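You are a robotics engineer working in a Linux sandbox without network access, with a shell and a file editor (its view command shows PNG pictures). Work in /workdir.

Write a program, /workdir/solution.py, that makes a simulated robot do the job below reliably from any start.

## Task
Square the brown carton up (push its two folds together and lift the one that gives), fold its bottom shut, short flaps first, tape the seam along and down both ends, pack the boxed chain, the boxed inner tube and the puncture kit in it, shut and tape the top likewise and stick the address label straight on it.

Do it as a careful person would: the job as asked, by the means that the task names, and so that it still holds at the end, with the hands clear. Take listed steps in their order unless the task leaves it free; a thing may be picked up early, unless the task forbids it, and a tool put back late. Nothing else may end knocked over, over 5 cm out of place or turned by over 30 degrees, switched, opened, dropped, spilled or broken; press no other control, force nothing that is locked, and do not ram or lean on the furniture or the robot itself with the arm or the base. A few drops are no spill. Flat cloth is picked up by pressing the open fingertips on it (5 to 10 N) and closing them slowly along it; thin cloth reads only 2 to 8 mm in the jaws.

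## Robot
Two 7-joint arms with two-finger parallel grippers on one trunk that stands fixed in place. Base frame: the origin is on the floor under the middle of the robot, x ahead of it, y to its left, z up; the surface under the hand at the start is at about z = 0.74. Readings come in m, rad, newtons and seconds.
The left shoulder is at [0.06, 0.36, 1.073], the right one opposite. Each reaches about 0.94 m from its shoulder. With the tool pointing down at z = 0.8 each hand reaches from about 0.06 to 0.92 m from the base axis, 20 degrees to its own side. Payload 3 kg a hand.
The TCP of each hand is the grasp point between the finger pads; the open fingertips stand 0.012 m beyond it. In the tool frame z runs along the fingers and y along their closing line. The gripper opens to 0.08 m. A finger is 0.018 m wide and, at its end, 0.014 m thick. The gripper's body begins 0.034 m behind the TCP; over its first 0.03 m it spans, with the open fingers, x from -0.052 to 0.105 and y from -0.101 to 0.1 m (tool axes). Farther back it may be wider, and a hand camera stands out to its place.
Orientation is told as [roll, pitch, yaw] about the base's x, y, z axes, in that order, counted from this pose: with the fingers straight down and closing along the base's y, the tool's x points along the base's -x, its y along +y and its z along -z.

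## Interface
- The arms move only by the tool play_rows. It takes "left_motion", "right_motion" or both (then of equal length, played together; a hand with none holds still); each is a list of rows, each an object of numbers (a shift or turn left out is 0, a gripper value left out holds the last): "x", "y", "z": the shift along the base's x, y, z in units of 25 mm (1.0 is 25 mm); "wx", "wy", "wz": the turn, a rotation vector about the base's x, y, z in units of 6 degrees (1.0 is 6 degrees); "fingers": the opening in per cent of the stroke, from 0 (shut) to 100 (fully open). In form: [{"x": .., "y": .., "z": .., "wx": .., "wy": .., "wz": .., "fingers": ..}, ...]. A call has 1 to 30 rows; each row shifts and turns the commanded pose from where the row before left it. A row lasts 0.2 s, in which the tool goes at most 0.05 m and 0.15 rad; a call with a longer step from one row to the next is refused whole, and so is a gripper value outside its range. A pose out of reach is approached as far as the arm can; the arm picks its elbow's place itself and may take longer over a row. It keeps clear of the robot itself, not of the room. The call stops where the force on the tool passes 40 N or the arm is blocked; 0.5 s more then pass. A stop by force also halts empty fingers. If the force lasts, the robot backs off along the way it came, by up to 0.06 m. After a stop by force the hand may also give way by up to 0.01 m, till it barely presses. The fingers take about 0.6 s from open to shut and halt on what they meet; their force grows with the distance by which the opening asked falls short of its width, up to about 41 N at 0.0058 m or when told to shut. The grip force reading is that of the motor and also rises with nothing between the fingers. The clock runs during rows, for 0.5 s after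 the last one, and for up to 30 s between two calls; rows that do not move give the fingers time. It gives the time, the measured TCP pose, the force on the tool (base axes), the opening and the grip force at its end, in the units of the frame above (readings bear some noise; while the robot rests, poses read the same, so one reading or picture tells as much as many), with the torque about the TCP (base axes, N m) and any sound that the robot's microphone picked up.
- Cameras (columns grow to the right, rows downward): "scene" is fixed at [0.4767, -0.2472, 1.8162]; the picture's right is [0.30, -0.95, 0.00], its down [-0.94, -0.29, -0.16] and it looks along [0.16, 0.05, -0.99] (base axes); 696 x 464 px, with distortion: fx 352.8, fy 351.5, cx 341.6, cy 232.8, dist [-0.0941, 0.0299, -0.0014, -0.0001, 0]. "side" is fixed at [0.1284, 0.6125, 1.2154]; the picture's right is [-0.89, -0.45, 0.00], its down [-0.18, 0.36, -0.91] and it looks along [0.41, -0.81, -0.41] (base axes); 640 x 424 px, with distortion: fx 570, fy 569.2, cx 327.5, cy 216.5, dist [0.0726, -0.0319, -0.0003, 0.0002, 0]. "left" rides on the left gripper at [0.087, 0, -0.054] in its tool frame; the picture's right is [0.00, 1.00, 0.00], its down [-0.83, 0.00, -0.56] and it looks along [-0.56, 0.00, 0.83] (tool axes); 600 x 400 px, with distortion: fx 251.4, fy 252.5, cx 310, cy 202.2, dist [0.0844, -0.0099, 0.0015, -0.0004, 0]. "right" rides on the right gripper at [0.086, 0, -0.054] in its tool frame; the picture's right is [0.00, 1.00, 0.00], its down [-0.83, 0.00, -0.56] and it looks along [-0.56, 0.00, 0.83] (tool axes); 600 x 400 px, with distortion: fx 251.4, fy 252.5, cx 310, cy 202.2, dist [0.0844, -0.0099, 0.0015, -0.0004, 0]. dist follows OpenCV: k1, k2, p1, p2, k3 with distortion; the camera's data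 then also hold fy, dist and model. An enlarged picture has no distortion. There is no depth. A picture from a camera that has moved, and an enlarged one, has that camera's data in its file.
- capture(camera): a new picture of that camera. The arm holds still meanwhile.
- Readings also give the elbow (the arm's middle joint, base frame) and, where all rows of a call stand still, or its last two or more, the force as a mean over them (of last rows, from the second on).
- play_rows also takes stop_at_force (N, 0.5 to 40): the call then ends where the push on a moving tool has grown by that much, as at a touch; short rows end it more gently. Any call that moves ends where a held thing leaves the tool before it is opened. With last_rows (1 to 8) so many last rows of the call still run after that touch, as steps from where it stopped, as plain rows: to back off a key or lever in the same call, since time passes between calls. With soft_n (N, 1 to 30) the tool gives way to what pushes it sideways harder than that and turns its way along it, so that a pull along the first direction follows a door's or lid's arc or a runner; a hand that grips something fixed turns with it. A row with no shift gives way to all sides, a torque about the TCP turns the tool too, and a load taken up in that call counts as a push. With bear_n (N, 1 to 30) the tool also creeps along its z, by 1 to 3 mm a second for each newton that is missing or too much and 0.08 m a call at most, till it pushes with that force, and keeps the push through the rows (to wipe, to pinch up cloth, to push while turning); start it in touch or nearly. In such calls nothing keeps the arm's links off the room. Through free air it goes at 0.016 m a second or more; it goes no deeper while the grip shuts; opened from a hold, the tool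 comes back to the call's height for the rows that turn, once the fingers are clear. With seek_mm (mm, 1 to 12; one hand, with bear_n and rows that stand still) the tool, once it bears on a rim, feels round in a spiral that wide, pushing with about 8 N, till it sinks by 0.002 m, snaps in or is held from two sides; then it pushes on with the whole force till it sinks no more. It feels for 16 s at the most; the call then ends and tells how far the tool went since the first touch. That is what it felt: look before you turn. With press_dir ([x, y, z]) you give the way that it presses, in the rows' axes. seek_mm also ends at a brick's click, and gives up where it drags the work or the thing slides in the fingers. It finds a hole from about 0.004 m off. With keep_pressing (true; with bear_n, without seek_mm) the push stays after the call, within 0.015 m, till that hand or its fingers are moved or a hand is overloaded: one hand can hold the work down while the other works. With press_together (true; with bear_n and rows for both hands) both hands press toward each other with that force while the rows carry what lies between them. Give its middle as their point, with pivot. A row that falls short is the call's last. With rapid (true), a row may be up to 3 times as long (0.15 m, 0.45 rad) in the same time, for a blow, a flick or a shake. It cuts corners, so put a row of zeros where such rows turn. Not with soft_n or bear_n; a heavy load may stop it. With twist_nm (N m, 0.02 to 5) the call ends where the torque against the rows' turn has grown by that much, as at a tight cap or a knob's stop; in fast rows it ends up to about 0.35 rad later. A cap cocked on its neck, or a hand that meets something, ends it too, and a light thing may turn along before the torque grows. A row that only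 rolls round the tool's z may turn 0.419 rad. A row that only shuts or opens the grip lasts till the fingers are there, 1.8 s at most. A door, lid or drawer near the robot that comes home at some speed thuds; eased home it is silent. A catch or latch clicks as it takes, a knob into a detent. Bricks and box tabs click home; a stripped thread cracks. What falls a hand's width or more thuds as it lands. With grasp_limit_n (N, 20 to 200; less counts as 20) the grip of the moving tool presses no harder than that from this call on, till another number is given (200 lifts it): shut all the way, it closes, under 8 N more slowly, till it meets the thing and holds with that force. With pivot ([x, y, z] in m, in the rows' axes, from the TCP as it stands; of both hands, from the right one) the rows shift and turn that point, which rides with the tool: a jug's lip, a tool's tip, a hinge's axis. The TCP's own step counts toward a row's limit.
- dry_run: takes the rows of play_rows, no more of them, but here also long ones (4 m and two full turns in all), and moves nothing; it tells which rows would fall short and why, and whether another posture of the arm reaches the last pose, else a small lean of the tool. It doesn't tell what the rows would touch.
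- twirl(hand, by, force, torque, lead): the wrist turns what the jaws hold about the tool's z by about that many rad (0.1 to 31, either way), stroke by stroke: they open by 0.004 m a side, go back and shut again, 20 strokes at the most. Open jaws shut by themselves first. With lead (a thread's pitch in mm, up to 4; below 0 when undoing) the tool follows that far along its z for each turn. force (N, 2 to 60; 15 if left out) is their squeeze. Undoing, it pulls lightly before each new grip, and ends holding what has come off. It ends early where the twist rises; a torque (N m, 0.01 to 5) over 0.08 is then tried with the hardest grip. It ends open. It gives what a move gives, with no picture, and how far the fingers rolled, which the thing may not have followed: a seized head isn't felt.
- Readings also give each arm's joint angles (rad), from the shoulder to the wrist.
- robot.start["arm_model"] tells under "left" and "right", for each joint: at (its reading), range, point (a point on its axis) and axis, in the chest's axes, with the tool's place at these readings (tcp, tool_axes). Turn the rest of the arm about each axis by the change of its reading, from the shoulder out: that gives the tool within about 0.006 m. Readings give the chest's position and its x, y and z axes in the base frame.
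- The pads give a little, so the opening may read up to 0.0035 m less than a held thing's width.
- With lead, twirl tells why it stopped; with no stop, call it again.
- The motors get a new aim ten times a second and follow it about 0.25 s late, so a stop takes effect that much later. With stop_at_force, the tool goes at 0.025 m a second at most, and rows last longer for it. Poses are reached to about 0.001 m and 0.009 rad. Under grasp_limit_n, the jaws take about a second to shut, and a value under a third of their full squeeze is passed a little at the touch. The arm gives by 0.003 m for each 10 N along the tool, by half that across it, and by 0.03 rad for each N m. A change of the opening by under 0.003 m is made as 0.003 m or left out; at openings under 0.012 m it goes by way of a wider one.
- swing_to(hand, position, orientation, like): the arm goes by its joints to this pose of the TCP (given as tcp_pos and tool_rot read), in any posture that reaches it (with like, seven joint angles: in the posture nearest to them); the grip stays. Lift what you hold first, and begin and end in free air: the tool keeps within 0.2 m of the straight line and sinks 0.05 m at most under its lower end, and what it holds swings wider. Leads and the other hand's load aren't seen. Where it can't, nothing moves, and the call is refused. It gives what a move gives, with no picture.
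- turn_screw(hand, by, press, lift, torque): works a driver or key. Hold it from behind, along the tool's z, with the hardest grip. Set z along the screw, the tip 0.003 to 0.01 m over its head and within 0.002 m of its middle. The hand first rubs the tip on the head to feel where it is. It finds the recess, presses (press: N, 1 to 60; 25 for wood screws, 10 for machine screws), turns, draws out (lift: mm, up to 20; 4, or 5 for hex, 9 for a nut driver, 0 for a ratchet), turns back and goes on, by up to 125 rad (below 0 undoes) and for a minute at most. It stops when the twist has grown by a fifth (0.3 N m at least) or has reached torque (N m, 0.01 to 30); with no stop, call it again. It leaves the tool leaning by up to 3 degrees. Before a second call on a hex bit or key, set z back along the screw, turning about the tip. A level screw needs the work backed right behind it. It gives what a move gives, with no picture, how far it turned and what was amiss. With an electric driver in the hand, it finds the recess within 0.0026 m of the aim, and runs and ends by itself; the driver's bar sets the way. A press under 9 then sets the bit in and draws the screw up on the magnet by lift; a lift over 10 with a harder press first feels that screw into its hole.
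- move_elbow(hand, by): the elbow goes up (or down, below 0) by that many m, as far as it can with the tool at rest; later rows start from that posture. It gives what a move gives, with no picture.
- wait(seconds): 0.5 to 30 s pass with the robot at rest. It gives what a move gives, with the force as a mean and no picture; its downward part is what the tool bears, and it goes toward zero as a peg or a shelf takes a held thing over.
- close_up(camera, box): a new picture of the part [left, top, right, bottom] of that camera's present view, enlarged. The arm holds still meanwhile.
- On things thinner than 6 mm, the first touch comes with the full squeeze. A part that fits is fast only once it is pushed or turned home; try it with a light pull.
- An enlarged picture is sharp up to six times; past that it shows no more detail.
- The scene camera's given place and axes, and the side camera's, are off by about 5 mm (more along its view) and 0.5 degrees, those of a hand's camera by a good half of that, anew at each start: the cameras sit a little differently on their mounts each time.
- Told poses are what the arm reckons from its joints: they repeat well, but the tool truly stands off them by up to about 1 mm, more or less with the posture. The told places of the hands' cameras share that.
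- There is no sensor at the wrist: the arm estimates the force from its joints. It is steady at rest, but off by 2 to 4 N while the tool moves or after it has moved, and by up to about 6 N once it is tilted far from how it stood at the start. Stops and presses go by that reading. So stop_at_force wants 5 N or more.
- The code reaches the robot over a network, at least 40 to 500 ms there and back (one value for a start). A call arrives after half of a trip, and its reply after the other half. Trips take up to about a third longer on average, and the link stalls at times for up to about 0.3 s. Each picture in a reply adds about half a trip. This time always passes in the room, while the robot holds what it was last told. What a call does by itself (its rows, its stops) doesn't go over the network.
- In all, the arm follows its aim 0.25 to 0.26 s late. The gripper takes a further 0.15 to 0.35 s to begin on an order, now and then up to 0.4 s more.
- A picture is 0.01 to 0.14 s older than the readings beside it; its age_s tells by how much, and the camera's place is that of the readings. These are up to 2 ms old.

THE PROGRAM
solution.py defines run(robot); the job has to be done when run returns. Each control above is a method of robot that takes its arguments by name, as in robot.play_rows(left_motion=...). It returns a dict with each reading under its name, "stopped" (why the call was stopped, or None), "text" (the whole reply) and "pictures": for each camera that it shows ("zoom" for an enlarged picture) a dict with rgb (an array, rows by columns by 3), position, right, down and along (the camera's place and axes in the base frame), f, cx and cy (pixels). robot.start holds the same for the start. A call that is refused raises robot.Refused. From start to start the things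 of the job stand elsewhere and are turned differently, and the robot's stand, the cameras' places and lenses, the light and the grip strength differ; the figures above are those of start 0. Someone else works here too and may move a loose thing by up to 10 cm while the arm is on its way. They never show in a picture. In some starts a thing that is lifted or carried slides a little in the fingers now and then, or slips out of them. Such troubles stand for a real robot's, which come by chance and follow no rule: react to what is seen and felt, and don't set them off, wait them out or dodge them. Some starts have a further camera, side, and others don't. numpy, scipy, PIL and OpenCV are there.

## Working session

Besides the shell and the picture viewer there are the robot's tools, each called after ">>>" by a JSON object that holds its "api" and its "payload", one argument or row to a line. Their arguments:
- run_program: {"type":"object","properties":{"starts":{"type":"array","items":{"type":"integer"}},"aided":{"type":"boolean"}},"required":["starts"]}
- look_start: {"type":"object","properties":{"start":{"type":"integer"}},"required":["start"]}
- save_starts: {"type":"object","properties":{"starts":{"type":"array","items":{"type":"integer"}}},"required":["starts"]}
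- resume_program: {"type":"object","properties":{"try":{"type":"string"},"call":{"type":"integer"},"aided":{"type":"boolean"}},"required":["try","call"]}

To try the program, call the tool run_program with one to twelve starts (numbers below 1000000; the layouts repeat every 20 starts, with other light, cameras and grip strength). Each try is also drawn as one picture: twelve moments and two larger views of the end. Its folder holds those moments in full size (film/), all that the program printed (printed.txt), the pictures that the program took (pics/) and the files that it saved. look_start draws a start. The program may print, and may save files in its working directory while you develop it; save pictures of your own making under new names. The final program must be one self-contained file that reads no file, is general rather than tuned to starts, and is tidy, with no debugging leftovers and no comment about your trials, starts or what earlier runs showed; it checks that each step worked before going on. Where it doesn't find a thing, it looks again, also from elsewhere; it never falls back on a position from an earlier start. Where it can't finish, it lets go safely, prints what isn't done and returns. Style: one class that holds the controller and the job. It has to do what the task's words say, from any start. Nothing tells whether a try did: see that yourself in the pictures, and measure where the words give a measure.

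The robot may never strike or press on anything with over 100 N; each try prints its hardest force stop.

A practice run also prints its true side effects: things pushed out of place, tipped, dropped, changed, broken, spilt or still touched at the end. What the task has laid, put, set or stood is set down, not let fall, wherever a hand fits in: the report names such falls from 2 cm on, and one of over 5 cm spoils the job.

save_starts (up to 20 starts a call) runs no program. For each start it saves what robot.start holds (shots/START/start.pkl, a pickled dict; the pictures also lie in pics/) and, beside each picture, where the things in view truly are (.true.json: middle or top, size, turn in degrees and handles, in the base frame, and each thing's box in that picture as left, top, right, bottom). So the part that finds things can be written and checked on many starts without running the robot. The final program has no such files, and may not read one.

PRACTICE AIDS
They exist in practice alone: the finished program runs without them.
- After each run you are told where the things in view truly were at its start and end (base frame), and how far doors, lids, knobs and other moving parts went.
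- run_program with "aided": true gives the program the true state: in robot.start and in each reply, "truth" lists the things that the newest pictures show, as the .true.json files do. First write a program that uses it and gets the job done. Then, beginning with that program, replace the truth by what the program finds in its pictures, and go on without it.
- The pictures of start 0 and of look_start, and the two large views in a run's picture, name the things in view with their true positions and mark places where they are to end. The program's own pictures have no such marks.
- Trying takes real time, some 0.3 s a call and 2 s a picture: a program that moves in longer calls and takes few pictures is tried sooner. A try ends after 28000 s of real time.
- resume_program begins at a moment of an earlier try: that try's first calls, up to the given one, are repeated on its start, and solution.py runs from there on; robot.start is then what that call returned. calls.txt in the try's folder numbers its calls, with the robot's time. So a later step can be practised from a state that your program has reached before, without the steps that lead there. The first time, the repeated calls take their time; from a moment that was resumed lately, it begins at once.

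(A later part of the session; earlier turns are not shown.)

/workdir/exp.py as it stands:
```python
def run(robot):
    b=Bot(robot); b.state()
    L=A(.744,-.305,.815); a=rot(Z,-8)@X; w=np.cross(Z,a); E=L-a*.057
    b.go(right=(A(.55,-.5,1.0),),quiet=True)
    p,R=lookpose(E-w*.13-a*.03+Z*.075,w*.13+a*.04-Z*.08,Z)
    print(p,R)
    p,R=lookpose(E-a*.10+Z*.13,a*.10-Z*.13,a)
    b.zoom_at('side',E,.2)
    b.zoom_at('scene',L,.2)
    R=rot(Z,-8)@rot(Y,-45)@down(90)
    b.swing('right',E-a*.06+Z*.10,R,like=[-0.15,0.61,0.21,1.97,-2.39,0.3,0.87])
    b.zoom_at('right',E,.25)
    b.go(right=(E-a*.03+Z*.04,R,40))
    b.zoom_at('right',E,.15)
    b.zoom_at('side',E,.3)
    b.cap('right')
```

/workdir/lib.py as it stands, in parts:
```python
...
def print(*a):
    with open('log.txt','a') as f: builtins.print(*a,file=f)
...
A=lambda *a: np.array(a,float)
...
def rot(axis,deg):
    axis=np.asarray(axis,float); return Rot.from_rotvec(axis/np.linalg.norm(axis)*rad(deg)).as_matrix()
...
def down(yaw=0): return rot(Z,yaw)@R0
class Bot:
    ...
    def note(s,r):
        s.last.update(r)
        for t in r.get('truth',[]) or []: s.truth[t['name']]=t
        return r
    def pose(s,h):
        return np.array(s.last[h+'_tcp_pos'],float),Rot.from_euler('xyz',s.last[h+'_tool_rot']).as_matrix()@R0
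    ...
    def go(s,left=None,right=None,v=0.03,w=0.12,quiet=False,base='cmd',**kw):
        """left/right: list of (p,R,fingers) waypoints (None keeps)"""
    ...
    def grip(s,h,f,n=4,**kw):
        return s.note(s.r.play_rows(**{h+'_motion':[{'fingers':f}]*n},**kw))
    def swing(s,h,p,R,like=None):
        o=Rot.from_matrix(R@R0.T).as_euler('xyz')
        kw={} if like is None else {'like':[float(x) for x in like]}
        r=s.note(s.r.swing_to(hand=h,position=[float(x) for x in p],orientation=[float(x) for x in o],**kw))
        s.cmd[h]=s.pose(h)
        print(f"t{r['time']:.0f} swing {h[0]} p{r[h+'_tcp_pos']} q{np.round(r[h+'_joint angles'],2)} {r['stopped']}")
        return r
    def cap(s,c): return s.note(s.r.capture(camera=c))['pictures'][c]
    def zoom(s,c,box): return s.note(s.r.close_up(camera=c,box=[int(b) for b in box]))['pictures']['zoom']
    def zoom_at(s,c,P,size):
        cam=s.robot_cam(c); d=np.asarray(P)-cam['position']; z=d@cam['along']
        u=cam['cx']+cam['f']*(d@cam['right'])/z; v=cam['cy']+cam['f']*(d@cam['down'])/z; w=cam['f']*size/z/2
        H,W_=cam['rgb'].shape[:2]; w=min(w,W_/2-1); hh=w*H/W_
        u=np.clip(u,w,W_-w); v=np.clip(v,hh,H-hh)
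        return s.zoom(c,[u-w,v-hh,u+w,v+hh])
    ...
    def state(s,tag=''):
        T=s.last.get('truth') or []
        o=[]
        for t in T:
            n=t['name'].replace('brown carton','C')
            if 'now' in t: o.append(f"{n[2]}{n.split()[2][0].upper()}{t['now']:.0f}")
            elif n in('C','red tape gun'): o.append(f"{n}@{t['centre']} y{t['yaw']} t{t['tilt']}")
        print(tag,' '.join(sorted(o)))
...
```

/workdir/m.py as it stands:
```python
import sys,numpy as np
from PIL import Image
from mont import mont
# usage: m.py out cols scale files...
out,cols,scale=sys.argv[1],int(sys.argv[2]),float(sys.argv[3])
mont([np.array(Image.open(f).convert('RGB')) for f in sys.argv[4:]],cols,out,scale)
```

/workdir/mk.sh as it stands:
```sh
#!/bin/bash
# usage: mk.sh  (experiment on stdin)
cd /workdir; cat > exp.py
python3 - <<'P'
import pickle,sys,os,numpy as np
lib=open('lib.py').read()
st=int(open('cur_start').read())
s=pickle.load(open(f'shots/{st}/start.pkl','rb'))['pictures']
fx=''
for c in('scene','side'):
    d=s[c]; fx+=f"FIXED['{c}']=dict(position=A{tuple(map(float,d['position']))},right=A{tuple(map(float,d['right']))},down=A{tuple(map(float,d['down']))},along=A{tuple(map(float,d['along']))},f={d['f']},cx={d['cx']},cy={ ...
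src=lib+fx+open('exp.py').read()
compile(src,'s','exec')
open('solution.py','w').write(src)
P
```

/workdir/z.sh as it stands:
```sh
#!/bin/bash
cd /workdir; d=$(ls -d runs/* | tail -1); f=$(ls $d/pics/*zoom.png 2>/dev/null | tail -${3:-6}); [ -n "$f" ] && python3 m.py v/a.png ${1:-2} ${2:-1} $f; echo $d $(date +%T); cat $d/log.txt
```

```bash
cd /workdir; ./z.sh 3 0.8 5
```

```text
runs/040_start14 08:21:42
 C@[0.607, -0.004, 0.787] y-13.0 t90 bT90 fB90 fT90 lB90 lT90 lW88 rT90 rW88 red tape gun@[0.547, -0.513, 0.769] y-94.0 t0
[ 0.66495856 -0.36782785  0.80660088] [[-2.69130270e-02  9.05548594e-01  4.23388041e-01]
 [-5.74460378e-02 -4.24242554e-01  9.03724631e-01]
 [ 9.97985792e-01 -2.77555756e-17  6.34378301e-02]]
t826 swing r p[0.6279, -0.2885, 0.9146] q[-0.29  0.26  0.35  2.25 -2.2   0.24  0.71] None
t828 r p[ 0.6584 -0.2927  0.8553] err[0.6 0.2 0.3] 0.3d F[-0.5, 1.0, 1.2] gap0.032 q[-0.33  0.48  0.4   2.13 -2.32  0.34  0.76]
```

View /workdir/v/a.png

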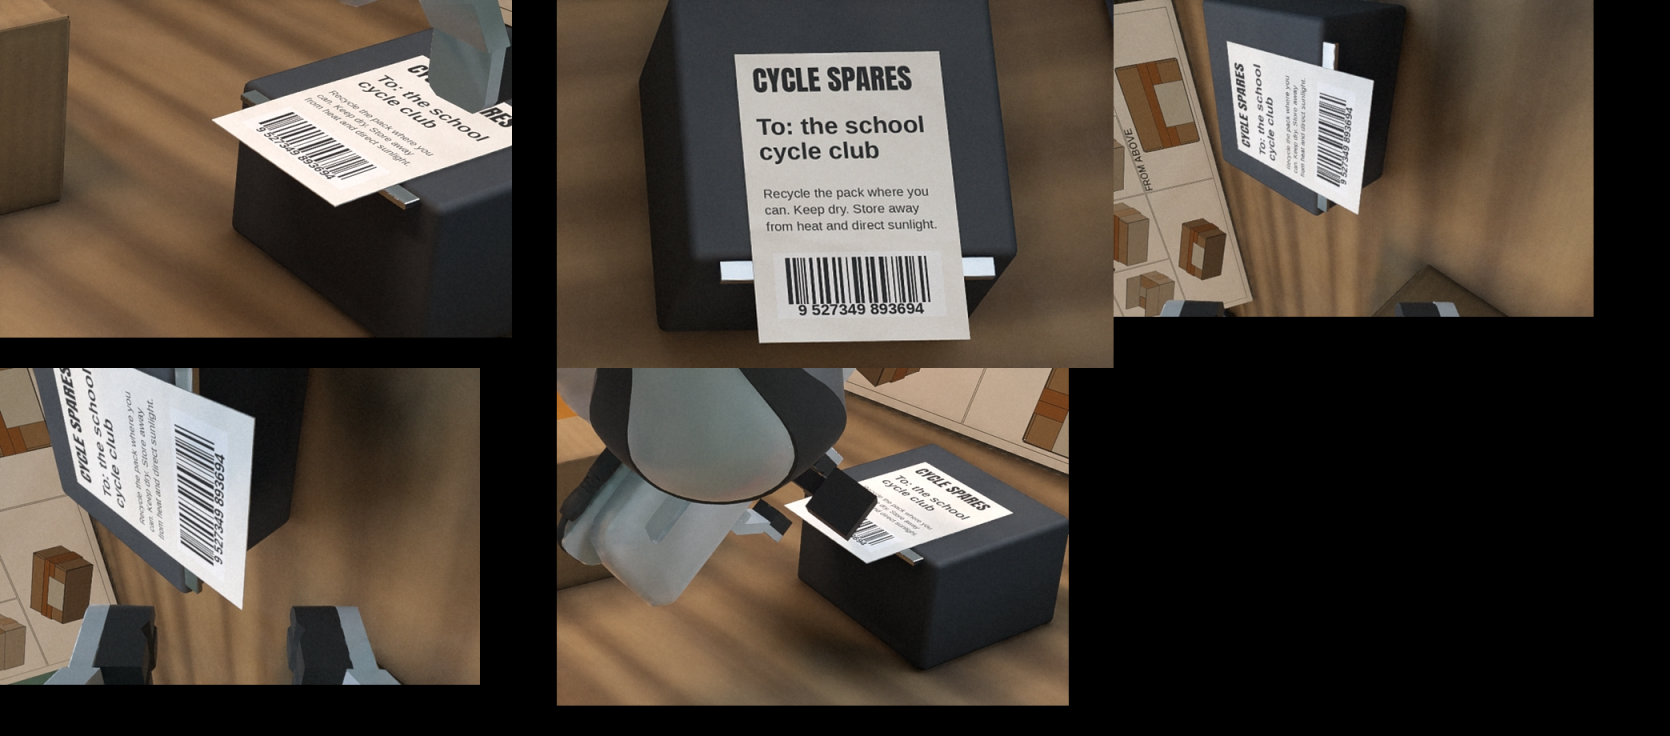

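```bash
cd /workdir; ./mk.sh <<'E'
def run(robot):
    b=Bot(robot); b.state()
    L=A(.744,-.305,.815); a=rot(Z,-8)@X; w=np.cross(Z,a); E=L-a*.057
    R=rot(Z,-8)@rot(Y,-45)@down(90); z=R[:,2]
    def lab(tag):
        b.zoom_at('side',b.pose('right')[0]+a*.03,.22); b.zoom('right',[160,100,460,300]); t=b.truth['address label']; print(tag,t,b.last['right_force'],b.last['right_finger_gap'],b.last['text'][-100:] if 0 else '')
    P=E+a*.012-z*.012
    b.go(right=(P-z*.03,R,32)); b.go(right=(P,R,32),v=.008); lab('in')
    r=b.grip('right',0,6); print(r['text']); lab('shut')
    b.go(right=(P-a*.02+Z*.01,),v=.005); lab('pull1')
    b.go(right=(P-a*.06+Z*.05,),v=.008); lab('pull2')
    b.go(right=(P-a*.08+Z*.12,),v=.015); lab('pull3')
E
```

```text
(no output)
```

>>> {"api": "resume_program", "payload": {
  "try": "040_start14",
  "call": 340,
  "aided": true
}}

```text
start 14: the program ran to its end; ended at 846 s after 16 calls; force stops 0; side effects: parcel label is still touched; picture: runs/041_start14/film.png
truly, at the start (base frame, m): brown carton middle [0.569, -0.099, 0.742], turned -86.0 degrees; boxed chain middle [0.553, 0.209, 0.757], turned 4.0 degrees; brown carton inside top [0.53, -0.102, 0.819], turned -86.0 degrees; boxed inner tube middle [0.547, 0.289, 0.766], turned 4.0 degrees; puncture kit middle [0.56, 0.129, 0.756], turned 4.0 degrees; address label middle [0.744, -0.305, 0.815], turned -98.0 degrees; brown carton back wall middle [0.579, -0.249, 0.751], turned to 178.0 degrees (shut 90.0, open 0.0); brown carton back top flap middle [0.663, -0.244, 0.751], turned to 0.0 degrees (shut 90.0, open 0.0); brown carton right wall middle [0.581, -0.284, 0.744], turned to 2.0 degrees (shut 90.0, open 0.0); brown carton right top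 flap middle [0.661, -0.279, 0.744], turned to 0.0 degrees (shut 90.0, open 0.0); brown carton back bottom flap middle [0.495, -0.254, 0.751], turned to 0.0 degrees (shut 90.0, open 0.0); order tray middle [0.553, 0.209, 0.747], turned -86.0 degrees; brown carton right bottom flap middle [0.501, -0.289, 0.744], turned to -0.0 degrees (shut 90.0, open 0.0); label feeder middle [0.769, -0.309, 0.777], turned -98.0 degrees; brown carton front top flap middle [0.653, -0.094, 0.742], turned to 0.0 degrees (shut 90.0, open 0.0); brown carton left wall middle [0.567, -0.064, 0.749], turned to 2.0 degrees (shut 90.0, open 0.0)
truly, at the end (base frame, m): brown carton middle [0.607, -0.004, 0.787], turned -13.0 degrees; address label middle [0.65, -0.29, 0.894], turned -98.0 degrees; brown carton back top flap middle [0.585, -0.117, 0.833], turned to 90.2 degrees (shut 90.0, open 0.0); brown carton back wall middle [0.577, -0.154, 0.787], turned to 91.6 degrees (shut 90.0, open 0.0); brown carton right top flap middle [0.664, -0.096, 0.829], turned to 90.0 degrees (shut 90.0, open 0.0); label feeder middle [0.769, -0.309, 0.777], turned -98.0 degrees; brown carton front top flap middle [0.599, -0.041, 0.833], turned to 90.3 degrees (shut 90.0, open 0.0); brown carton right wall middle [0.701, -0.104, 0.787], turned to 88.4 degrees (shut 90.0, open 0.0); brown carton back bottom flap middle [0.585, -0.117, 0.742], turned to 90.0 degrees (shut 90.0, open 0.0); brown carton left top flap middle [0.521, -0.061, 0.829], turned to 90.0 degrees (shut 90.0, open 0.0); order tray middle [0.553, 0.209, 0.747], turned -86.0 degrees; brown carton left wall middle [0.483, -0.054, 0.787], turned to 88.4 degrees (shut 90.0, open 0.0); brown carton front bottom flap middle [0.599, -0.041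, 0.742], turned to 90.0 degrees (shut 90.0, open 0.0); red tape gun middle [0.547, -0.513, 0.769], turned -94.0 degrees; folded orange t-shirt middle [0.81, 0.307, 0.771], turned -89.0 degrees; folded orange t-shirt middle [0.818, 0.312, 0.75], turned -91.0 degrees
truly, parts that move: brown carton back wall turns from 90 (shut) to 0 (open) degrees: 178 at the start, 91.6 to 178 on the way, 91.6 at the end; brown carton back top flap turns from 90 (shut) to 0 (open) degrees: 0 at the start, 0 to 90.2 on the way, 90.2 at the end; brown carton right wall turns from 90 (shut) to 0 (open) degrees: 2 at the start, 2 to 88.4 on the way, 88.4 at the end; brown carton right top flap turns from 90 (shut) to 0 (open) degrees: 0 at the start, 0 to 90 on the way, 90 at the end; brown carton back bottom flap turns from 90 (shut) to 0 (open) degrees: 0 at the start, 0 to 90 on the way, 90 at the end; brown carton right bottom flap turns from 90 (shut) to 0 (open) degrees: -0 at the start, -0 to -0 on the way, -0 at the end; brown carton front top flap turns from 90 (shut) to 0 (open) degrees: 0 at the start, 0 to 90.3 on the way, 90.3 at the end; brown carton left wall turns from 90 (shut) to 0 (open) degrees: 2 at the start, 2 to 88.4 on the way, 88.4 at the end
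```

```bash
cd /workdir; ./z.sh 4 0.7 10
```

```text
runs/041_start14 08:23:14
 C@[0.607, -0.004, 0.787] y-13.0 t90 bB90 bT90 bW92 fB90 fT90 lT90 lW88 rT90 rW88 red tape gun@[0.547, -0.513, 0.769] y-94.0 t0
t831 r p[ 0.6701 -0.295   0.8443] err[ 0.1 -0.4 -0.4] 0.4d F[-4.0, 0.8, 1.1] gap0.0259 q[-0.33  0.53  0.39  2.08 -2.31  0.35  0.75]
t833 r p[ 0.6907 -0.2977  0.8237] err[-0.3 -0.1  0.2] 0.4d F[-2.4, 2.0, 0.9] gap0.0259 q[-0.32  0.62  0.38  2.   -2.33  0.36  0.73]
in {'name': 'address label', 'centre': [0.744, -0.305, 0.815], 'size': [0.076, 0.114, 0.0], 'yaw': -98.0, 'tilt': 0, 'foot_top_z': [0.814, 0.816]} [-2.4, 2.0, 0.9] 0.0259 
time: 836.0
left_tcp_pos: [0.6387, 0.1267, 0.9985]
left_tool_rot: [-0.002, -0.7, -1.794]
left_force: [-1.9, 0.1, 1.1]
left_mean force: [-1.86, -0.04, 1.15]
left_torque: [0.04, -0.05, -0.19]
left_finger_gap: 0.0799
left_gripper_force: 0.1
left_joint angles: [-0.951, 1.234, 1.503, 1.897, -0.641, 1.014, -1.119]
left_elbow: [0.3009, 0.5561, 1.1721]
right_tcp_pos: [0.6908, -0.2978, 0.8327]
right_tool_rot: [-0.806, -0.004, 1.424]
right_force: [-7.1, -1.1, 18.0]
right_mean force: [-6.2, -0.14, 14.58]
right_torque: [-0.27, -0.71, 0.08]
right_finger_gap: 0.004
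right_gripper_force: 41.7
right_joint angles: [-0.328, 0.6, 0.394, 2.007, -2.344, 0.361, 0.752]
right_elbow: [0.2989, -0.4081, 1.2911]
right joints allow a turn about the tool's z of: [2.269, -5.236]
chest position: [-0.0005, 0.0, 1.073]
chest axes: [[1.0, 0.0, 0.0006], [0.0, 1.0, -0.0001], [-0.0006, 0.0001, 1.0]]
stops so far: 1, the hardest at 50 N
shut {'name': 'address label', 'centre': [0.745, -0.305, 0.823], 'size': [0.076, 0.114, 0.0], 'yaw': -99.0, 'tilt': 0, 'foot_top_z': [0.815, 0.831]} [-7.1, -1.1, 18.0] 0.004 
t839 r p[ 0.673  -0.2947  0.8378] err[1.8 0.1 4.3] 0.9d F[0.8, 1.3, 7.6] gap0.0011 q[-0.33  0.55  0.4   2.07 -2.35  0.37  0.78]
pull1 {'name': 'address label', 'centre': [0.71, -0.3, 0.834], 'size': [0.076, 0.114, 0.0], 'yaw': -98.0, 'tilt': 58, 'foot_top_z': [0.802, 0.866]} [0.8, 1.3, 7.6] 0.0011 
t842 r p[ 0.6309 -0.2892  0.8738] err[-0.7  0.   0.3] 0.5d F[-0.9, 0.8, 0.9] gap0.0 q[-0.35  0.38  0.42  2.22 -2.3   0.32  0.79]
pull2 {'name': 'address label', 'centre': [0.684, -0.296, 0.842], 'size': [0.076, 0.114, 0.0], 'yaw': -98.0, 'tilt': 28, 'foot_top_z': [0.815, 0.869]} [-0.9, 0.8, 0.9] 0.0 
t845 r p[ 0.6113 -0.2858  0.9433] err[-0.5  0.6 -0.2] 0.6d F[0.3, 0.7, 0.7] gap0.0 q[-0.34  0.16  0.39  2.32 -2.08  0.2   0.62]
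pull3 {'name': 'address label', 'centre': [0.65, -0.29, 0.894], 'size': [0.076, 0.114, 0.0], 'yaw': -98.0, 'tilt': 55, 'foot_top_z': [0.848, 0.939]} [0.3, 0.7, 0.7] 0.0 
```

View /workdir/v/a.png

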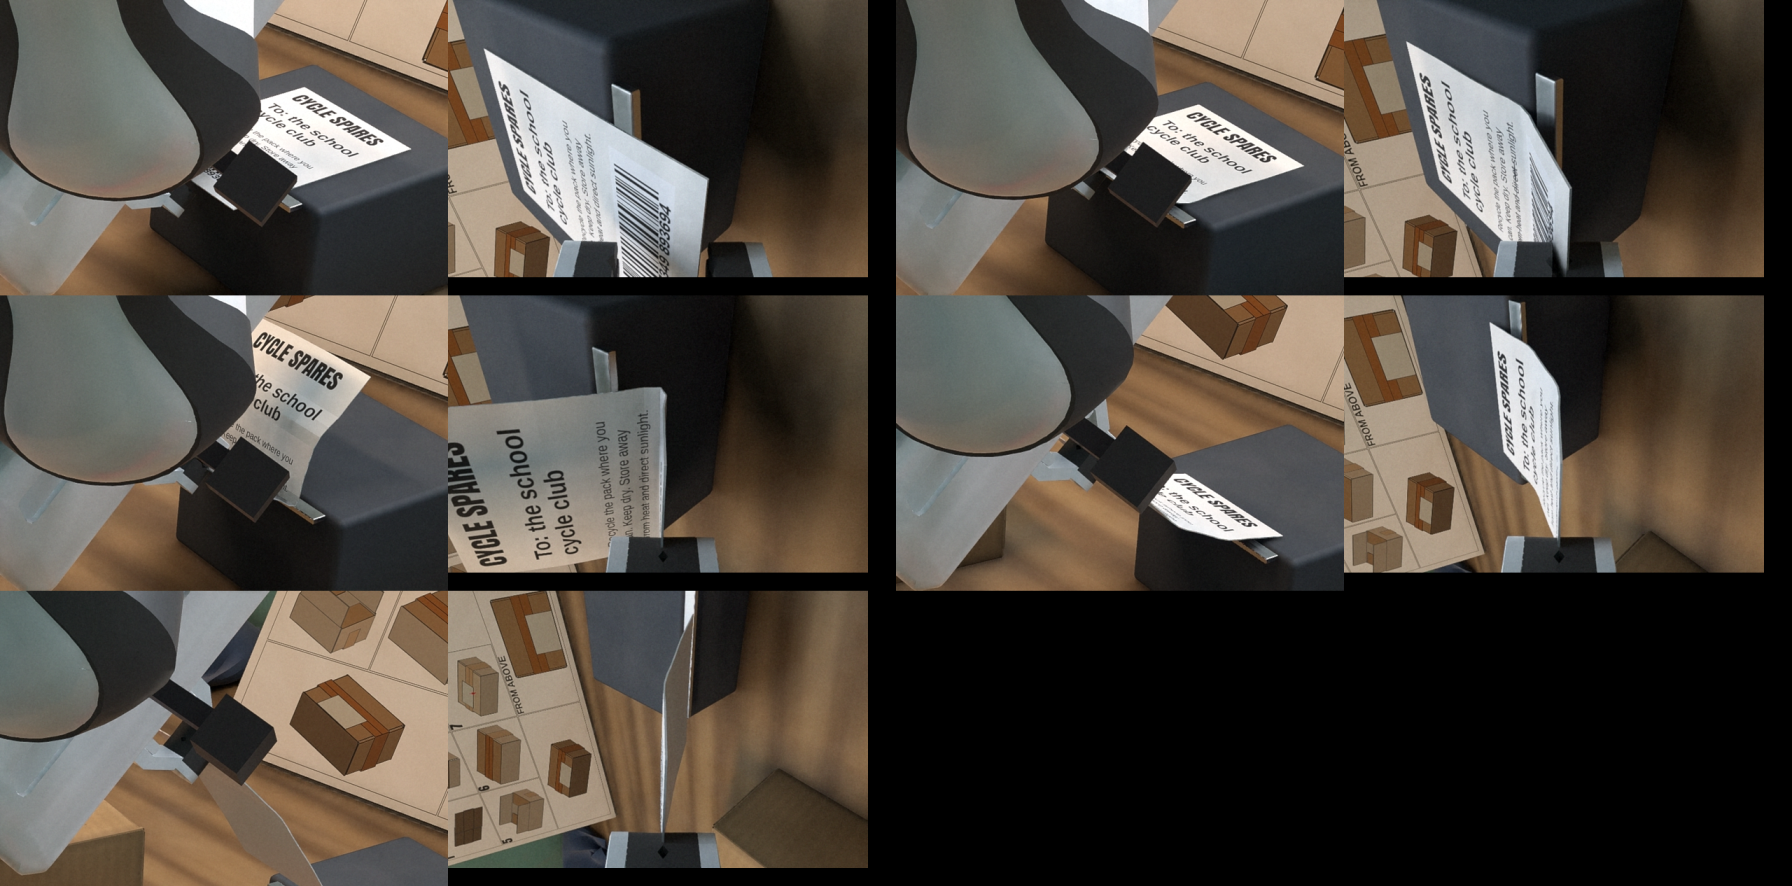

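```bash
cd /workdir; ./mk.sh <<'E'
def run(robot):
    b=Bot(robot); b.state()
    L=A(.744,-.305,.815); a=rot(Z,-8)@X; w=np.cross(Z,a); E=L-a*.057
    R=rot(Z,-8)@rot(Y,-45)@down(90); z=R[:,2]
    def lab(tag,pic=True):
        if pic: b.zoom_at('side',b.pose('right')[0]+a*.05-Z*.02,.25); b.zoom('right',[130,60,490,300])
        else: b.cap('right')
        t=b.truth['address label']; print(tag,t['centre'],t['yaw'],t['tilt'],t['foot_top_z'],b.last['right_force'],b.last['right_finger_gap'])
    P=E+a*.022-z*.019
    b.go(right=(P-z*.02,R,55),left=(A(.6,.3,1.0),),quiet=True); b.go(right=(P,R,55),v=.008)
    r=b.grip('right',0,6); lab('shut',0)
    b.go(right=[(P+Z*.02,),(P+Z*.06+a*.01,),(P+Z*.14+a*.01,)],v=.008); lab('peeled')
    c=A(.592,-.079,.835); d=rot(Z,-13)@X; n=np.cross(Z,d); F=c-n*.036+d*.05
    Rp=lambda ph:rot(Z,-13)@rot(Y,-ph)@down(90)
    b.go(right=(F-d*.088+Z*.12,Rp(35))); lab('over')
    b.go(right=(F-d*.086+Z*.07,Rp(35)),v=.008); lab('touch')
    b.go(right=(F-d*.094+Z*.05,Rp(45)),v=.005); lab('low1')
    b.go(right=(F-d*.102+Z*.022,Rp(55)),v=.005); lab('low2')
    b.grip('right',12); lab('open')
E
```

```text
(no output)
```

>>> {"api": "resume_program", "payload": {
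  "try": "040_start14",
  "call": 340,
  "aided": true
}}

```text
start 14: the program ran to its end; ended at 856 s after 22 calls; force stops 0; side effects: parcel label is still touched; parcel back top is still touched; picture: runs/042_start14/film.png
truly, at the start (base frame, m): brown carton middle [0.569, -0.099, 0.742], turned -86.0 degrees; boxed chain middle [0.553, 0.209, 0.757], turned 4.0 degrees; brown carton inside top [0.53, -0.102, 0.819], turned -86.0 degrees; boxed inner tube middle [0.547, 0.289, 0.766], turned 4.0 degrees; puncture kit middle [0.56, 0.129, 0.756], turned 4.0 degrees; address label middle [0.744, -0.305, 0.815], turned -98.0 degrees; brown carton back wall middle [0.579, -0.249, 0.751], turned to 178.0 degrees (shut 90.0, open 0.0); brown carton back top flap middle [0.663, -0.244, 0.751], turned to 0.0 degrees (shut 90.0, open 0.0); brown carton right wall middle [0.581, -0.284, 0.744], turned to 2.0 degrees (shut 90.0, open 0.0); brown carton right top flap middle [0.661, -0.279, 0.744], turned to 0.0 degrees (shut 90.0, open 0.0); brown carton back bottom flap middle [0.495, -0.254, 0.751], turned to 0.0 degrees (shut 90.0, open 0.0); order tray middle [0.553, 0.209, 0.747], turned -86.0 degrees; brown carton right bottom flap middle [0.501, -0.289, 0.744], turned to -0.0 degrees (shut 90.0, open 0.0); label feeder middle [0.769, -0.309, 0.777], turned -98.0 degrees; brown carton front top flap middle [0.653, -0.094, 0.742], turned to 0.0 degrees (shut 90.0, open 0.0); brown carton left wall middle [0.567, -0.064, 0.749], turned to 2.0 degrees (shut 90.0, open 0.0)
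truly, at the end (base frame, m): brown carton middle [0.607, -0.004, 0.787], turned -13.0 degrees; address label middle [0.583, -0.113, 0.845], turned -104.0 degrees; brown carton left top flap middle [0.52, -0.061, 0.829], turned to 89.9 degrees (shut 90.0, open 0.0); brown carton back top flap middle [0.585, -0.117, 0.833], turned to 90.1 degrees (shut 90.0, open 0.0); brown carton front top flap middle [0.599, -0.041, 0.833], turned to 90.3 degrees (shut 90.0, open 0.0); brown carton back wall middle [0.577, -0.154, 0.787], turned to 91.6 degrees (shut 90.0, open 0.0); brown carton left wall middle [0.483, -0.054, 0.787], turned to 88.4 degrees (shut 90.0, open 0.0); brown carton back bottom flap middle [0.585, -0.117, 0.742], turned to 90.0 degrees (shut 90.0, open 0.0); brown carton right top flap middle [0.664, -0.096, 0.829], turned to 89.9 degrees (shut 90.0, open 0.0); brown carton front bottom flap middle [0.599, -0.041, 0.742], turned to 90.0 degrees (shut 90.0, open 0.0); brown carton right wall middle [0.701, -0.104, 0.787], turned to 88.4 degrees (shut 90.0, open 0.0); order tray middle [0.553, 0.209, 0.747], turned -86.0 degrees; folded orange t-shirt middle [0.81, 0.307, 0.771], turned -89.0 degrees; label feeder middle [0.77, -0.308, 0.777], turned -99.0 degrees; folded orange t-shirt middle [0.818, 0.312, 0.75], turned -91.0 degrees; red tape gun middle [0.547, -0.513, 0.769], turned -94.0 degrees
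truly, parts that move: brown carton back wall turns from 90 (shut) to 0 (open) degrees: 178 at the start, 91.6 to 178 on the way, 91.6 at the end; brown carton back top flap turns from 90 (shut) to 0 (open) degrees: 0 at the start, 0 to 90.2 on the way, 90.1 at the end; brown carton right wall turns from 90 (shut) to 0 (open) degrees: 2 at the start, 2 to 88.4 on the way, 88.4 at the end; brown carton right top flap turns from 90 (shut) to 0 (open) degrees: 0 at the start, 0 to 90 on the way, 89.9 at the end; brown carton back bottom flap turns from 90 (shut) to 0 (open) degrees: 0 at the start, 0 to 90 on the way, 90 at the end; brown carton right bottom flap turns from 90 (shut) to 0 (open) degrees: -0 at the start, -0 to -0 on the way, -0 at the end; brown carton front top flap turns from 90 (shut) to 0 (open) degrees: 0 at the start, 0 to 90.3 on the way, 90.3 at the end; brown carton left wall turns from 90 (shut) to 0 (open) degrees: 2 at the start, 2 to 88.4 on the way, 88.4 at the end
```

```bash
cd /workdir; ./z.sh 4 0.7 12
```

```text
runs/042_start14 08:25:36
 C@[0.607, -0.004, 0.787] y-13.0 t90 bB90 bT90 bW92 fB90 fT90 lT90 lW88 rT90 rW88 red tape gun@[0.547, -0.513, 0.769] y-94.0 t0
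t833 r p[ 0.696  -0.2982  0.8283] err[-0.   0.1 -0.1] 0.6d F[-2.3, 1.7, 1.6] gap0.0439 q[-0.32  0.62  0.38  1.98 -2.31  0.34  0.72]
shut [0.748, -0.305, 0.828] -99.0 0 [0.815, 0.84] [-4.9, 2.0, 22.6] 0.0007
t841 r p[ 0.7066 -0.3004  0.9685] err[ 0.7 -0.7  0.1] 0.7d F[-1.8, 1.0, -0.5] gap0.0004 q[-0.28  0.33  0.29  2.06 -1.72  0.16  0.2 ]
peeled [0.74, -0.304, 0.925] -99.0 55 [0.879, 0.97] [-1.8, 1.0, -0.5] 0.0004
t844 r p[ 0.5466 -0.105   0.9548] err[-0.3  0.5 -0.2] 0.5d F[-2.1, 0.4, 0.1] gap0.0004 q[-0.02  0.09  0.52  2.38 -1.18  0.47  0.18]
over [0.573, -0.11, 0.906] -104.0 64 [0.856, 0.957] [-2.1, 0.4, 0.1] 0.0004
t847 r p[ 0.5491 -0.1061  0.9053] err[ 0.3 -0.1  0.3] 0.4d F[-1.6, 1.2, 2.2] gap0.0004 q[ 0.    0.23  0.48  2.34 -1.41  0.48  0.38]
touch [0.59, -0.115, 0.871] -104.0 39 [0.835, 0.907] [-1.6, 1.2, 2.2] 0.0004
t850 r p[ 0.5412 -0.1036  0.8856] err[0.2 0.6 0.6] 0.5d F[-2.4, 1.2, 1.3] gap0.0004 q[ 0.08  0.27  0.47  2.36 -1.75  0.62  0.74]
low1 [0.588, -0.114, 0.861] -104.0 27 [0.835, 0.887] [-2.4, 1.2, 1.3] 0.0004
t853 r p[ 0.5339 -0.1023  0.8578] err[0.7 0.1 0.8] 0.5d F[-1.8, 0.4, 2.8] gap0.0004 q[ 0.16  0.35  0.47  2.38 -1.97  0.84  0.99]
low2 [0.585, -0.113, 0.847] -104.0 3 [0.835, 0.859] [-1.8, 0.4, 2.8] 0.0004
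open [0.583, -0.113, 0.845] -104.0 9 [0.835, 0.855] [-0.5, 1.7, 2.5] 0.0101
```

View /workdir/v/a.png

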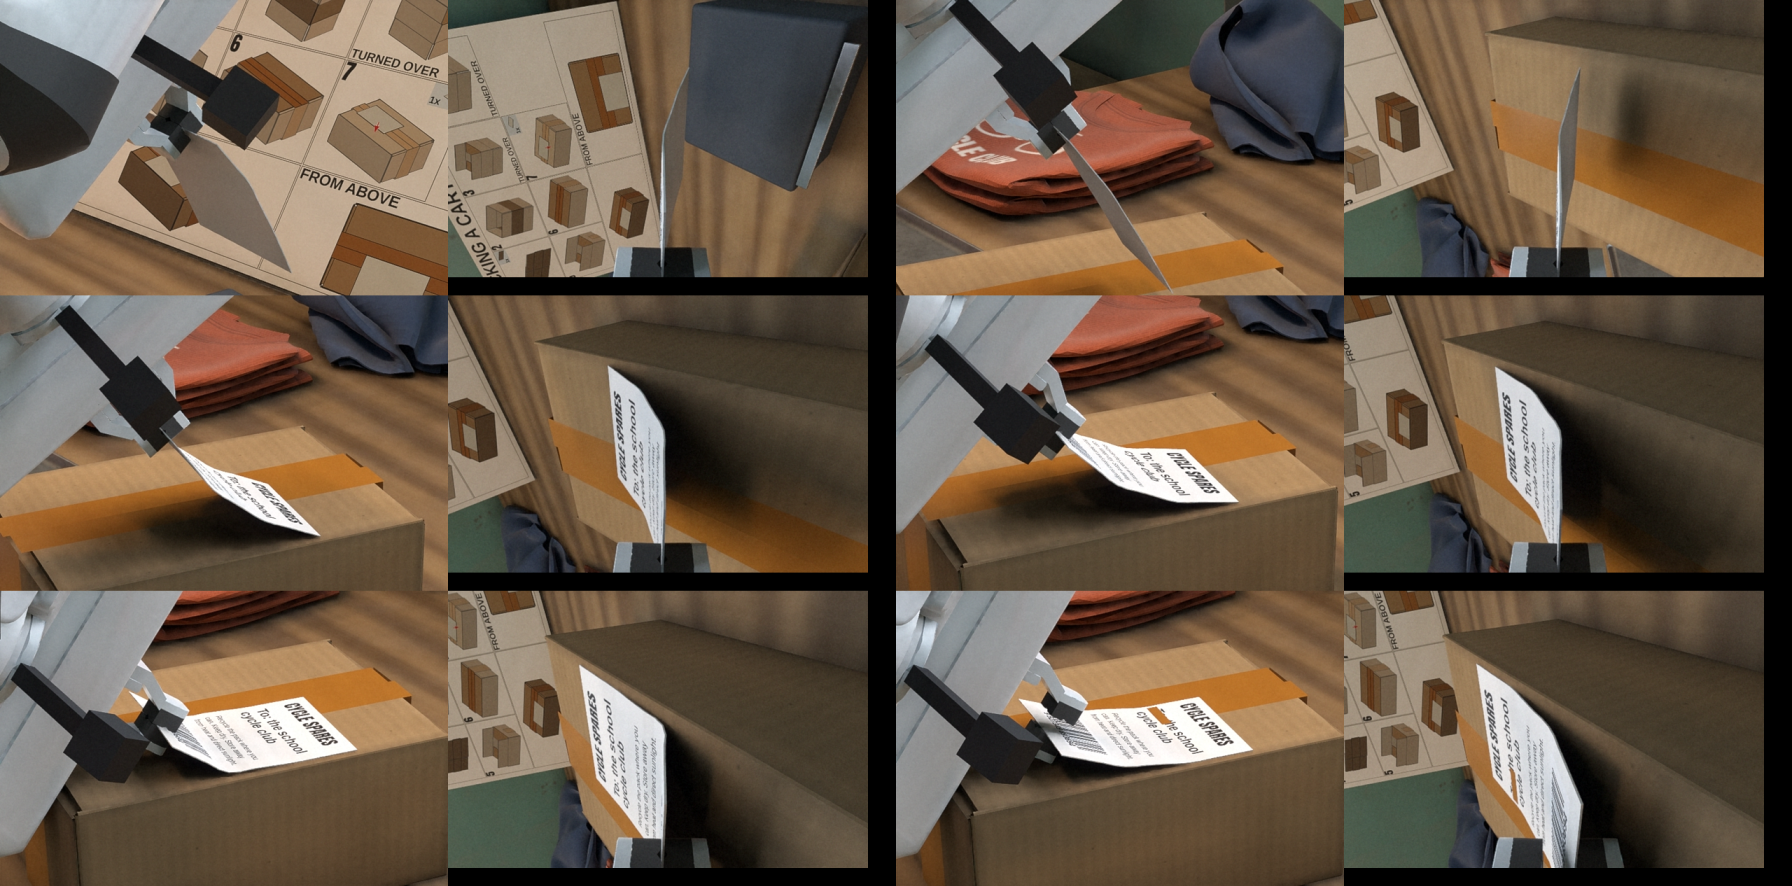

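```bash
cd /workdir; ./mk.sh <<'E'
def run(robot):
    b=Bot(robot); b.state()
    c=A(.592,-.079,.835); d=rot(Z,-13)@X; n=np.cross(Z,d); M=c-n*.036
    def lab(tag,pic=True):
        b.zoom_at('side',M,.25)
        t=b.truth['address label']; print(tag,t,b.last['right_force'],b.last['right_finger_gap'])
    p,R=b.pose('right')
    b.go(right=(p-d*.015+Z*.001,),v=.004); lab('back1')
    b.go(right=(p-d*.04+Z*.003,),v=.006); lab('back2')
    b.go(right=(p-d*.05+Z*.08,)); lab('up')
    R=down(-13+180)
    b.swing('right',M+d*.04+Z*.08,down(-13),like=[0,.3,0,2.2,0,.7,0])
    b.go(right=(M+d*.04+Z*.02,None,35)); 
    b.go(right=(M+d*.04+Z*.010,),v=.004); lab('press')
    b.go(right=(M-d*.048+Z*.010,),v=.008,bear_n=7); lab('wiped')
    b.go(right=(b.pose('right')[0]+Z*.12,)); lab('end'); b.zoom_at('right',M,.2)
    b.note(robot.wait(seconds=10)); lab('10s')
E
tail -1 runs/042_start14/calls.txt
```

```text
362 856.2 s close_up
```

>>> {"api": "resume_program", "payload": {
  "try": "042_start14",
  "call": 362,
  "aided": true
}}

```text
start 14: the program ran to its end; ended at 887 s after 17 calls; force stops 0; side effects: none; picture: runs/043_start14/film.png
truly, at the start (base frame, m): brown carton middle [0.569, -0.099, 0.742], turned -86.0 degrees; boxed chain middle [0.553, 0.209, 0.757], turned 4.0 degrees; brown carton inside top [0.53, -0.102, 0.819], turned -86.0 degrees; boxed inner tube middle [0.547, 0.289, 0.766], turned 4.0 degrees; puncture kit middle [0.56, 0.129, 0.756], turned 4.0 degrees; address label middle [0.744, -0.305, 0.815], turned -98.0 degrees; brown carton back wall middle [0.579, -0.249, 0.751], turned to 178.0 degrees (shut 90.0, open 0.0); brown carton back top flap middle [0.663, -0.244, 0.751], turned to 0.0 degrees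 (shut 90.0, open 0.0); brown carton right wall middle [0.581, -0.284, 0.744], turned to 2.0 degrees (shut 90.0, open 0.0); brown carton right top flap middle [0.661, -0.279, 0.744], turned to 0.0 degrees (shut 90.0, open 0.0); brown carton back bottom flap middle [0.495, -0.254, 0.751], turned to 0.0 degrees (shut 90.0, open 0.0); order tray middle [0.553, 0.209, 0.747], turned -86.0 degrees; brown carton right bottom flap middle [0.501, -0.289, 0.744], turned to -0.0 degrees (shut 90.0, open 0.0); label feeder middle [0.769, -0.309, 0.777], turned -98.0 degrees; brown carton front top flap middle [0.653, -0.094, 0.742], turned to 0.0 degrees (shut 90.0, open 0.0); brown carton left wall middle [0.567, -0.064, 0.749], turned to 2.0 degrees (shut 90.0, open 0.0)
truly, at the end (base frame, m): brown carton middle [0.549, 0.013, 0.787], turned -23.0 degrees; address label middle [0.505, -0.09, 0.835], turned -114.0 degrees; brown carton back top flap middle [0.508, -0.095, 0.833], turned to 90.1 degrees (shut 90.0, open 0.0); brown carton right top flap middle [0.589, -0.088, 0.829], turned to 89.9 degrees (shut 90.0, open 0.0); brown carton front top flap middle [0.534, -0.022, 0.833], turned to 90.2 degrees (shut 90.0, open 0.0); brown carton left top flap middle [0.453, -0.029, 0.829], turned to 89.9 degrees (shut 90.0, open 0.0); brown carton back wall middle [0.493, -0.13, 0.787], turned to 91.6 degrees (shut 90.0, open 0.0); brown carton right wall middle [0.624, -0.102, 0.787], turned to 88.4 degrees (shut 90.0, open 0.0); brown carton back bottom flap middle [0.508, -0.095, 0.742], turned to 90.0 degrees (shut 90.0, open 0.0); brown carton left wall middle [0.418, -0.015, 0.787], turned to 88.4 degrees (shut 90.0, open 0.0); brown carton front bottom flap middle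 [0.534, -0.022, 0.742], turned to 90.0 degrees (shut 90.0, open 0.0); order tray middle [0.553, 0.209, 0.747], turned -86.0 degrees; folded orange t-shirt middle [0.81, 0.307, 0.771], turned -89.0 degrees; folded orange t-shirt middle [0.818, 0.312, 0.75], turned -91.0 degrees; label feeder middle [0.77, -0.308, 0.777], turned -99.0 degrees
truly, parts that move: brown carton back wall turns from 90 (shut) to 0 (open) degrees: 178 at the start, 91.6 to 178 on the way, 91.6 at the end; brown carton back top flap turns from 90 (shut) to 0 (open) degrees: 0 at the start, 0 to 90.2 on the way, 90.1 at the end; brown carton right wall turns from 90 (shut) to 0 (open) degrees: 2 at the start, 2 to 88.4 on the way, 88.4 at the end; brown carton right top flap turns from 90 (shut) to 0 (open) degrees: 0 at the start, 0 to 90 on the way, 89.9 at the end; brown carton back bottom flap turns from 90 (shut) to 0 (open) degrees: 0 at the start, 0 to 90 on the way, 90 at the end; brown carton right bottom flap turns from 90 (shut) to 0 (open) degrees: -0 at the start, -0 to -0 on the way, -0 at the end; brown carton front top flap turns from 90 (shut) to 0 (open) degrees: 0 at the start, 0 to 90.3 on the way, 90.2 at the end; brown carton left wall turns from 90 (shut) to 0 (open) degrees: 2 at the start, 2 to 88.4 on the way, 88.4 at the end
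```

```bash
cd /workdir; ./z.sh 4 0.7 8
```

```text
runs/043_start14 08:27:39
 C@[0.607, -0.004, 0.787] y-13.0 t90 bB90 bT90 bW92 fB90 fT90 lT90 lW88 rT90 rW88 red tape gun@[0.547, -0.513, 0.769] y-94.0 t0
t858 r p[ 0.5188 -0.099   0.8581] err[ 0.5 -0.3 -0.8] 0.1d F[0.2, 0.4, 2.0] gap0.0104 q[ 0.18  0.33  0.48  2.42 -1.96  0.86  1.01]
back1 {'name': 'address label', 'centre': [0.581, -0.113, 0.841], 'size': [0.076, 0.114, 0.0], 'yaw': -104.0, 'tilt': 6, 'foot_top_z': [0.835, 0.848]} [0.2, 0.4, 2.0] 0.0104
t860 r p[ 0.4939 -0.0938  0.8602] err[-0.  -0.7 -0.7] 0.1d F[-1.6, 2.2, 2.2] gap0.0104 q[ 0.2   0.29  0.51  2.47 -1.92  0.88  1.03]
back2 {'name': 'address label', 'centre': [0.58, -0.113, 0.835], 'size': [0.076, 0.114, 0.0], 'yaw': -104.0, 'tilt': 0, 'foot_top_z': [0.835, 0.835]} [-1.6, 2.2, 2.2] 0.0104
t862 r p[ 0.4839 -0.0911  0.9377] err[-0.3 -0.2 -0.2] 0.2d F[-2.5, 1.1, 0.2] gap0.0104 q[ 0.18  0.04  0.53  2.53 -1.71  0.74  0.85]
up {'name': 'address label', 'centre': [0.58, -0.113, 0.835], 'size': [0.076, 0.114, 0.0], 'yaw': -104.0, 'tilt': 0, 'foot_top_z': [0.835, 0.835]} [-2.5, 1.1, 0.2] 0.0104
t866 swing r p[0.6229, -0.1229, 0.9145] q[ 0.56  0.39 -0.17  1.98  0.09  0.78  0.56] None
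t868 r p[ 0.6235 -0.1237  0.8554] err[ 0.6 -0.6  0.4] 0.1d F[-0.5, 3.1, 0.3] gap0.0284 q[ 0.55  0.49 -0.15  1.99  0.12  0.67  0.55]
t869 r p[ 0.6238 -0.1236  0.8476] err[ 0.9 -0.5  2.6] 0.2d F[-3.8, 0.3, 6.4] gap0.0284 q[ 0.54  0.51 -0.15  1.98  0.12  0.65  0.55]
press {'name': 'address label', 'centre': [0.58, -0.113, 0.835], 'size': [0.076, 0.114, 0.0], 'yaw': -104.0, 'tilt': 0, 'foot_top_z': [0.835, 0.835]} [-3.8, 0.3, 6.4] 0.0284
t873 r p[ 0.5399 -0.1042  0.8477] err[ 2.8 -0.9  2.7] 0.3d F[3.4, 0.6, 6.3] gap0.0284 q[ 0.64  0.36 -0.14  2.25  0.09  0.54  0.65]
wiped {'name': 'address label', 'centre': [0.505, -0.09, 0.835], 'size': [0.076, 0.114, 0.0], 'yaw': -114.0, 'tilt': 0, 'foot_top_z': [0.835, 0.835]} [3.4, 0.6, 6.3] 0.0284
t875 r p[ 0.537  -0.1038  0.9638] err[-2.9  0.4 -3.9] 0.0d F[-0.8, 0.0, -1.0] gap0.0284 q[ 0.65  0.12 -0.16  2.22  0.02  0.8   0.7 ]
end {'name': 'address label', 'centre': [0.505, -0.09, 0.835], 'size': [0.076, 0.114, 0.0], 'yaw': -114.0, 'tilt': 0, 'foot_top_z': [0.835, 0.835]} [-0.8, 0.0, -1.0] 0.0284
10s {'name': 'address label', 'centre': [0.505, -0.09, 0.835], 'size': [0.076, 0.114, 0.0], 'yaw': -114.0, 'tilt': 0, 'foot_top_z': [0.835, 0.835]} [-1.2, -0.3, -1.3] 0.0284
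```

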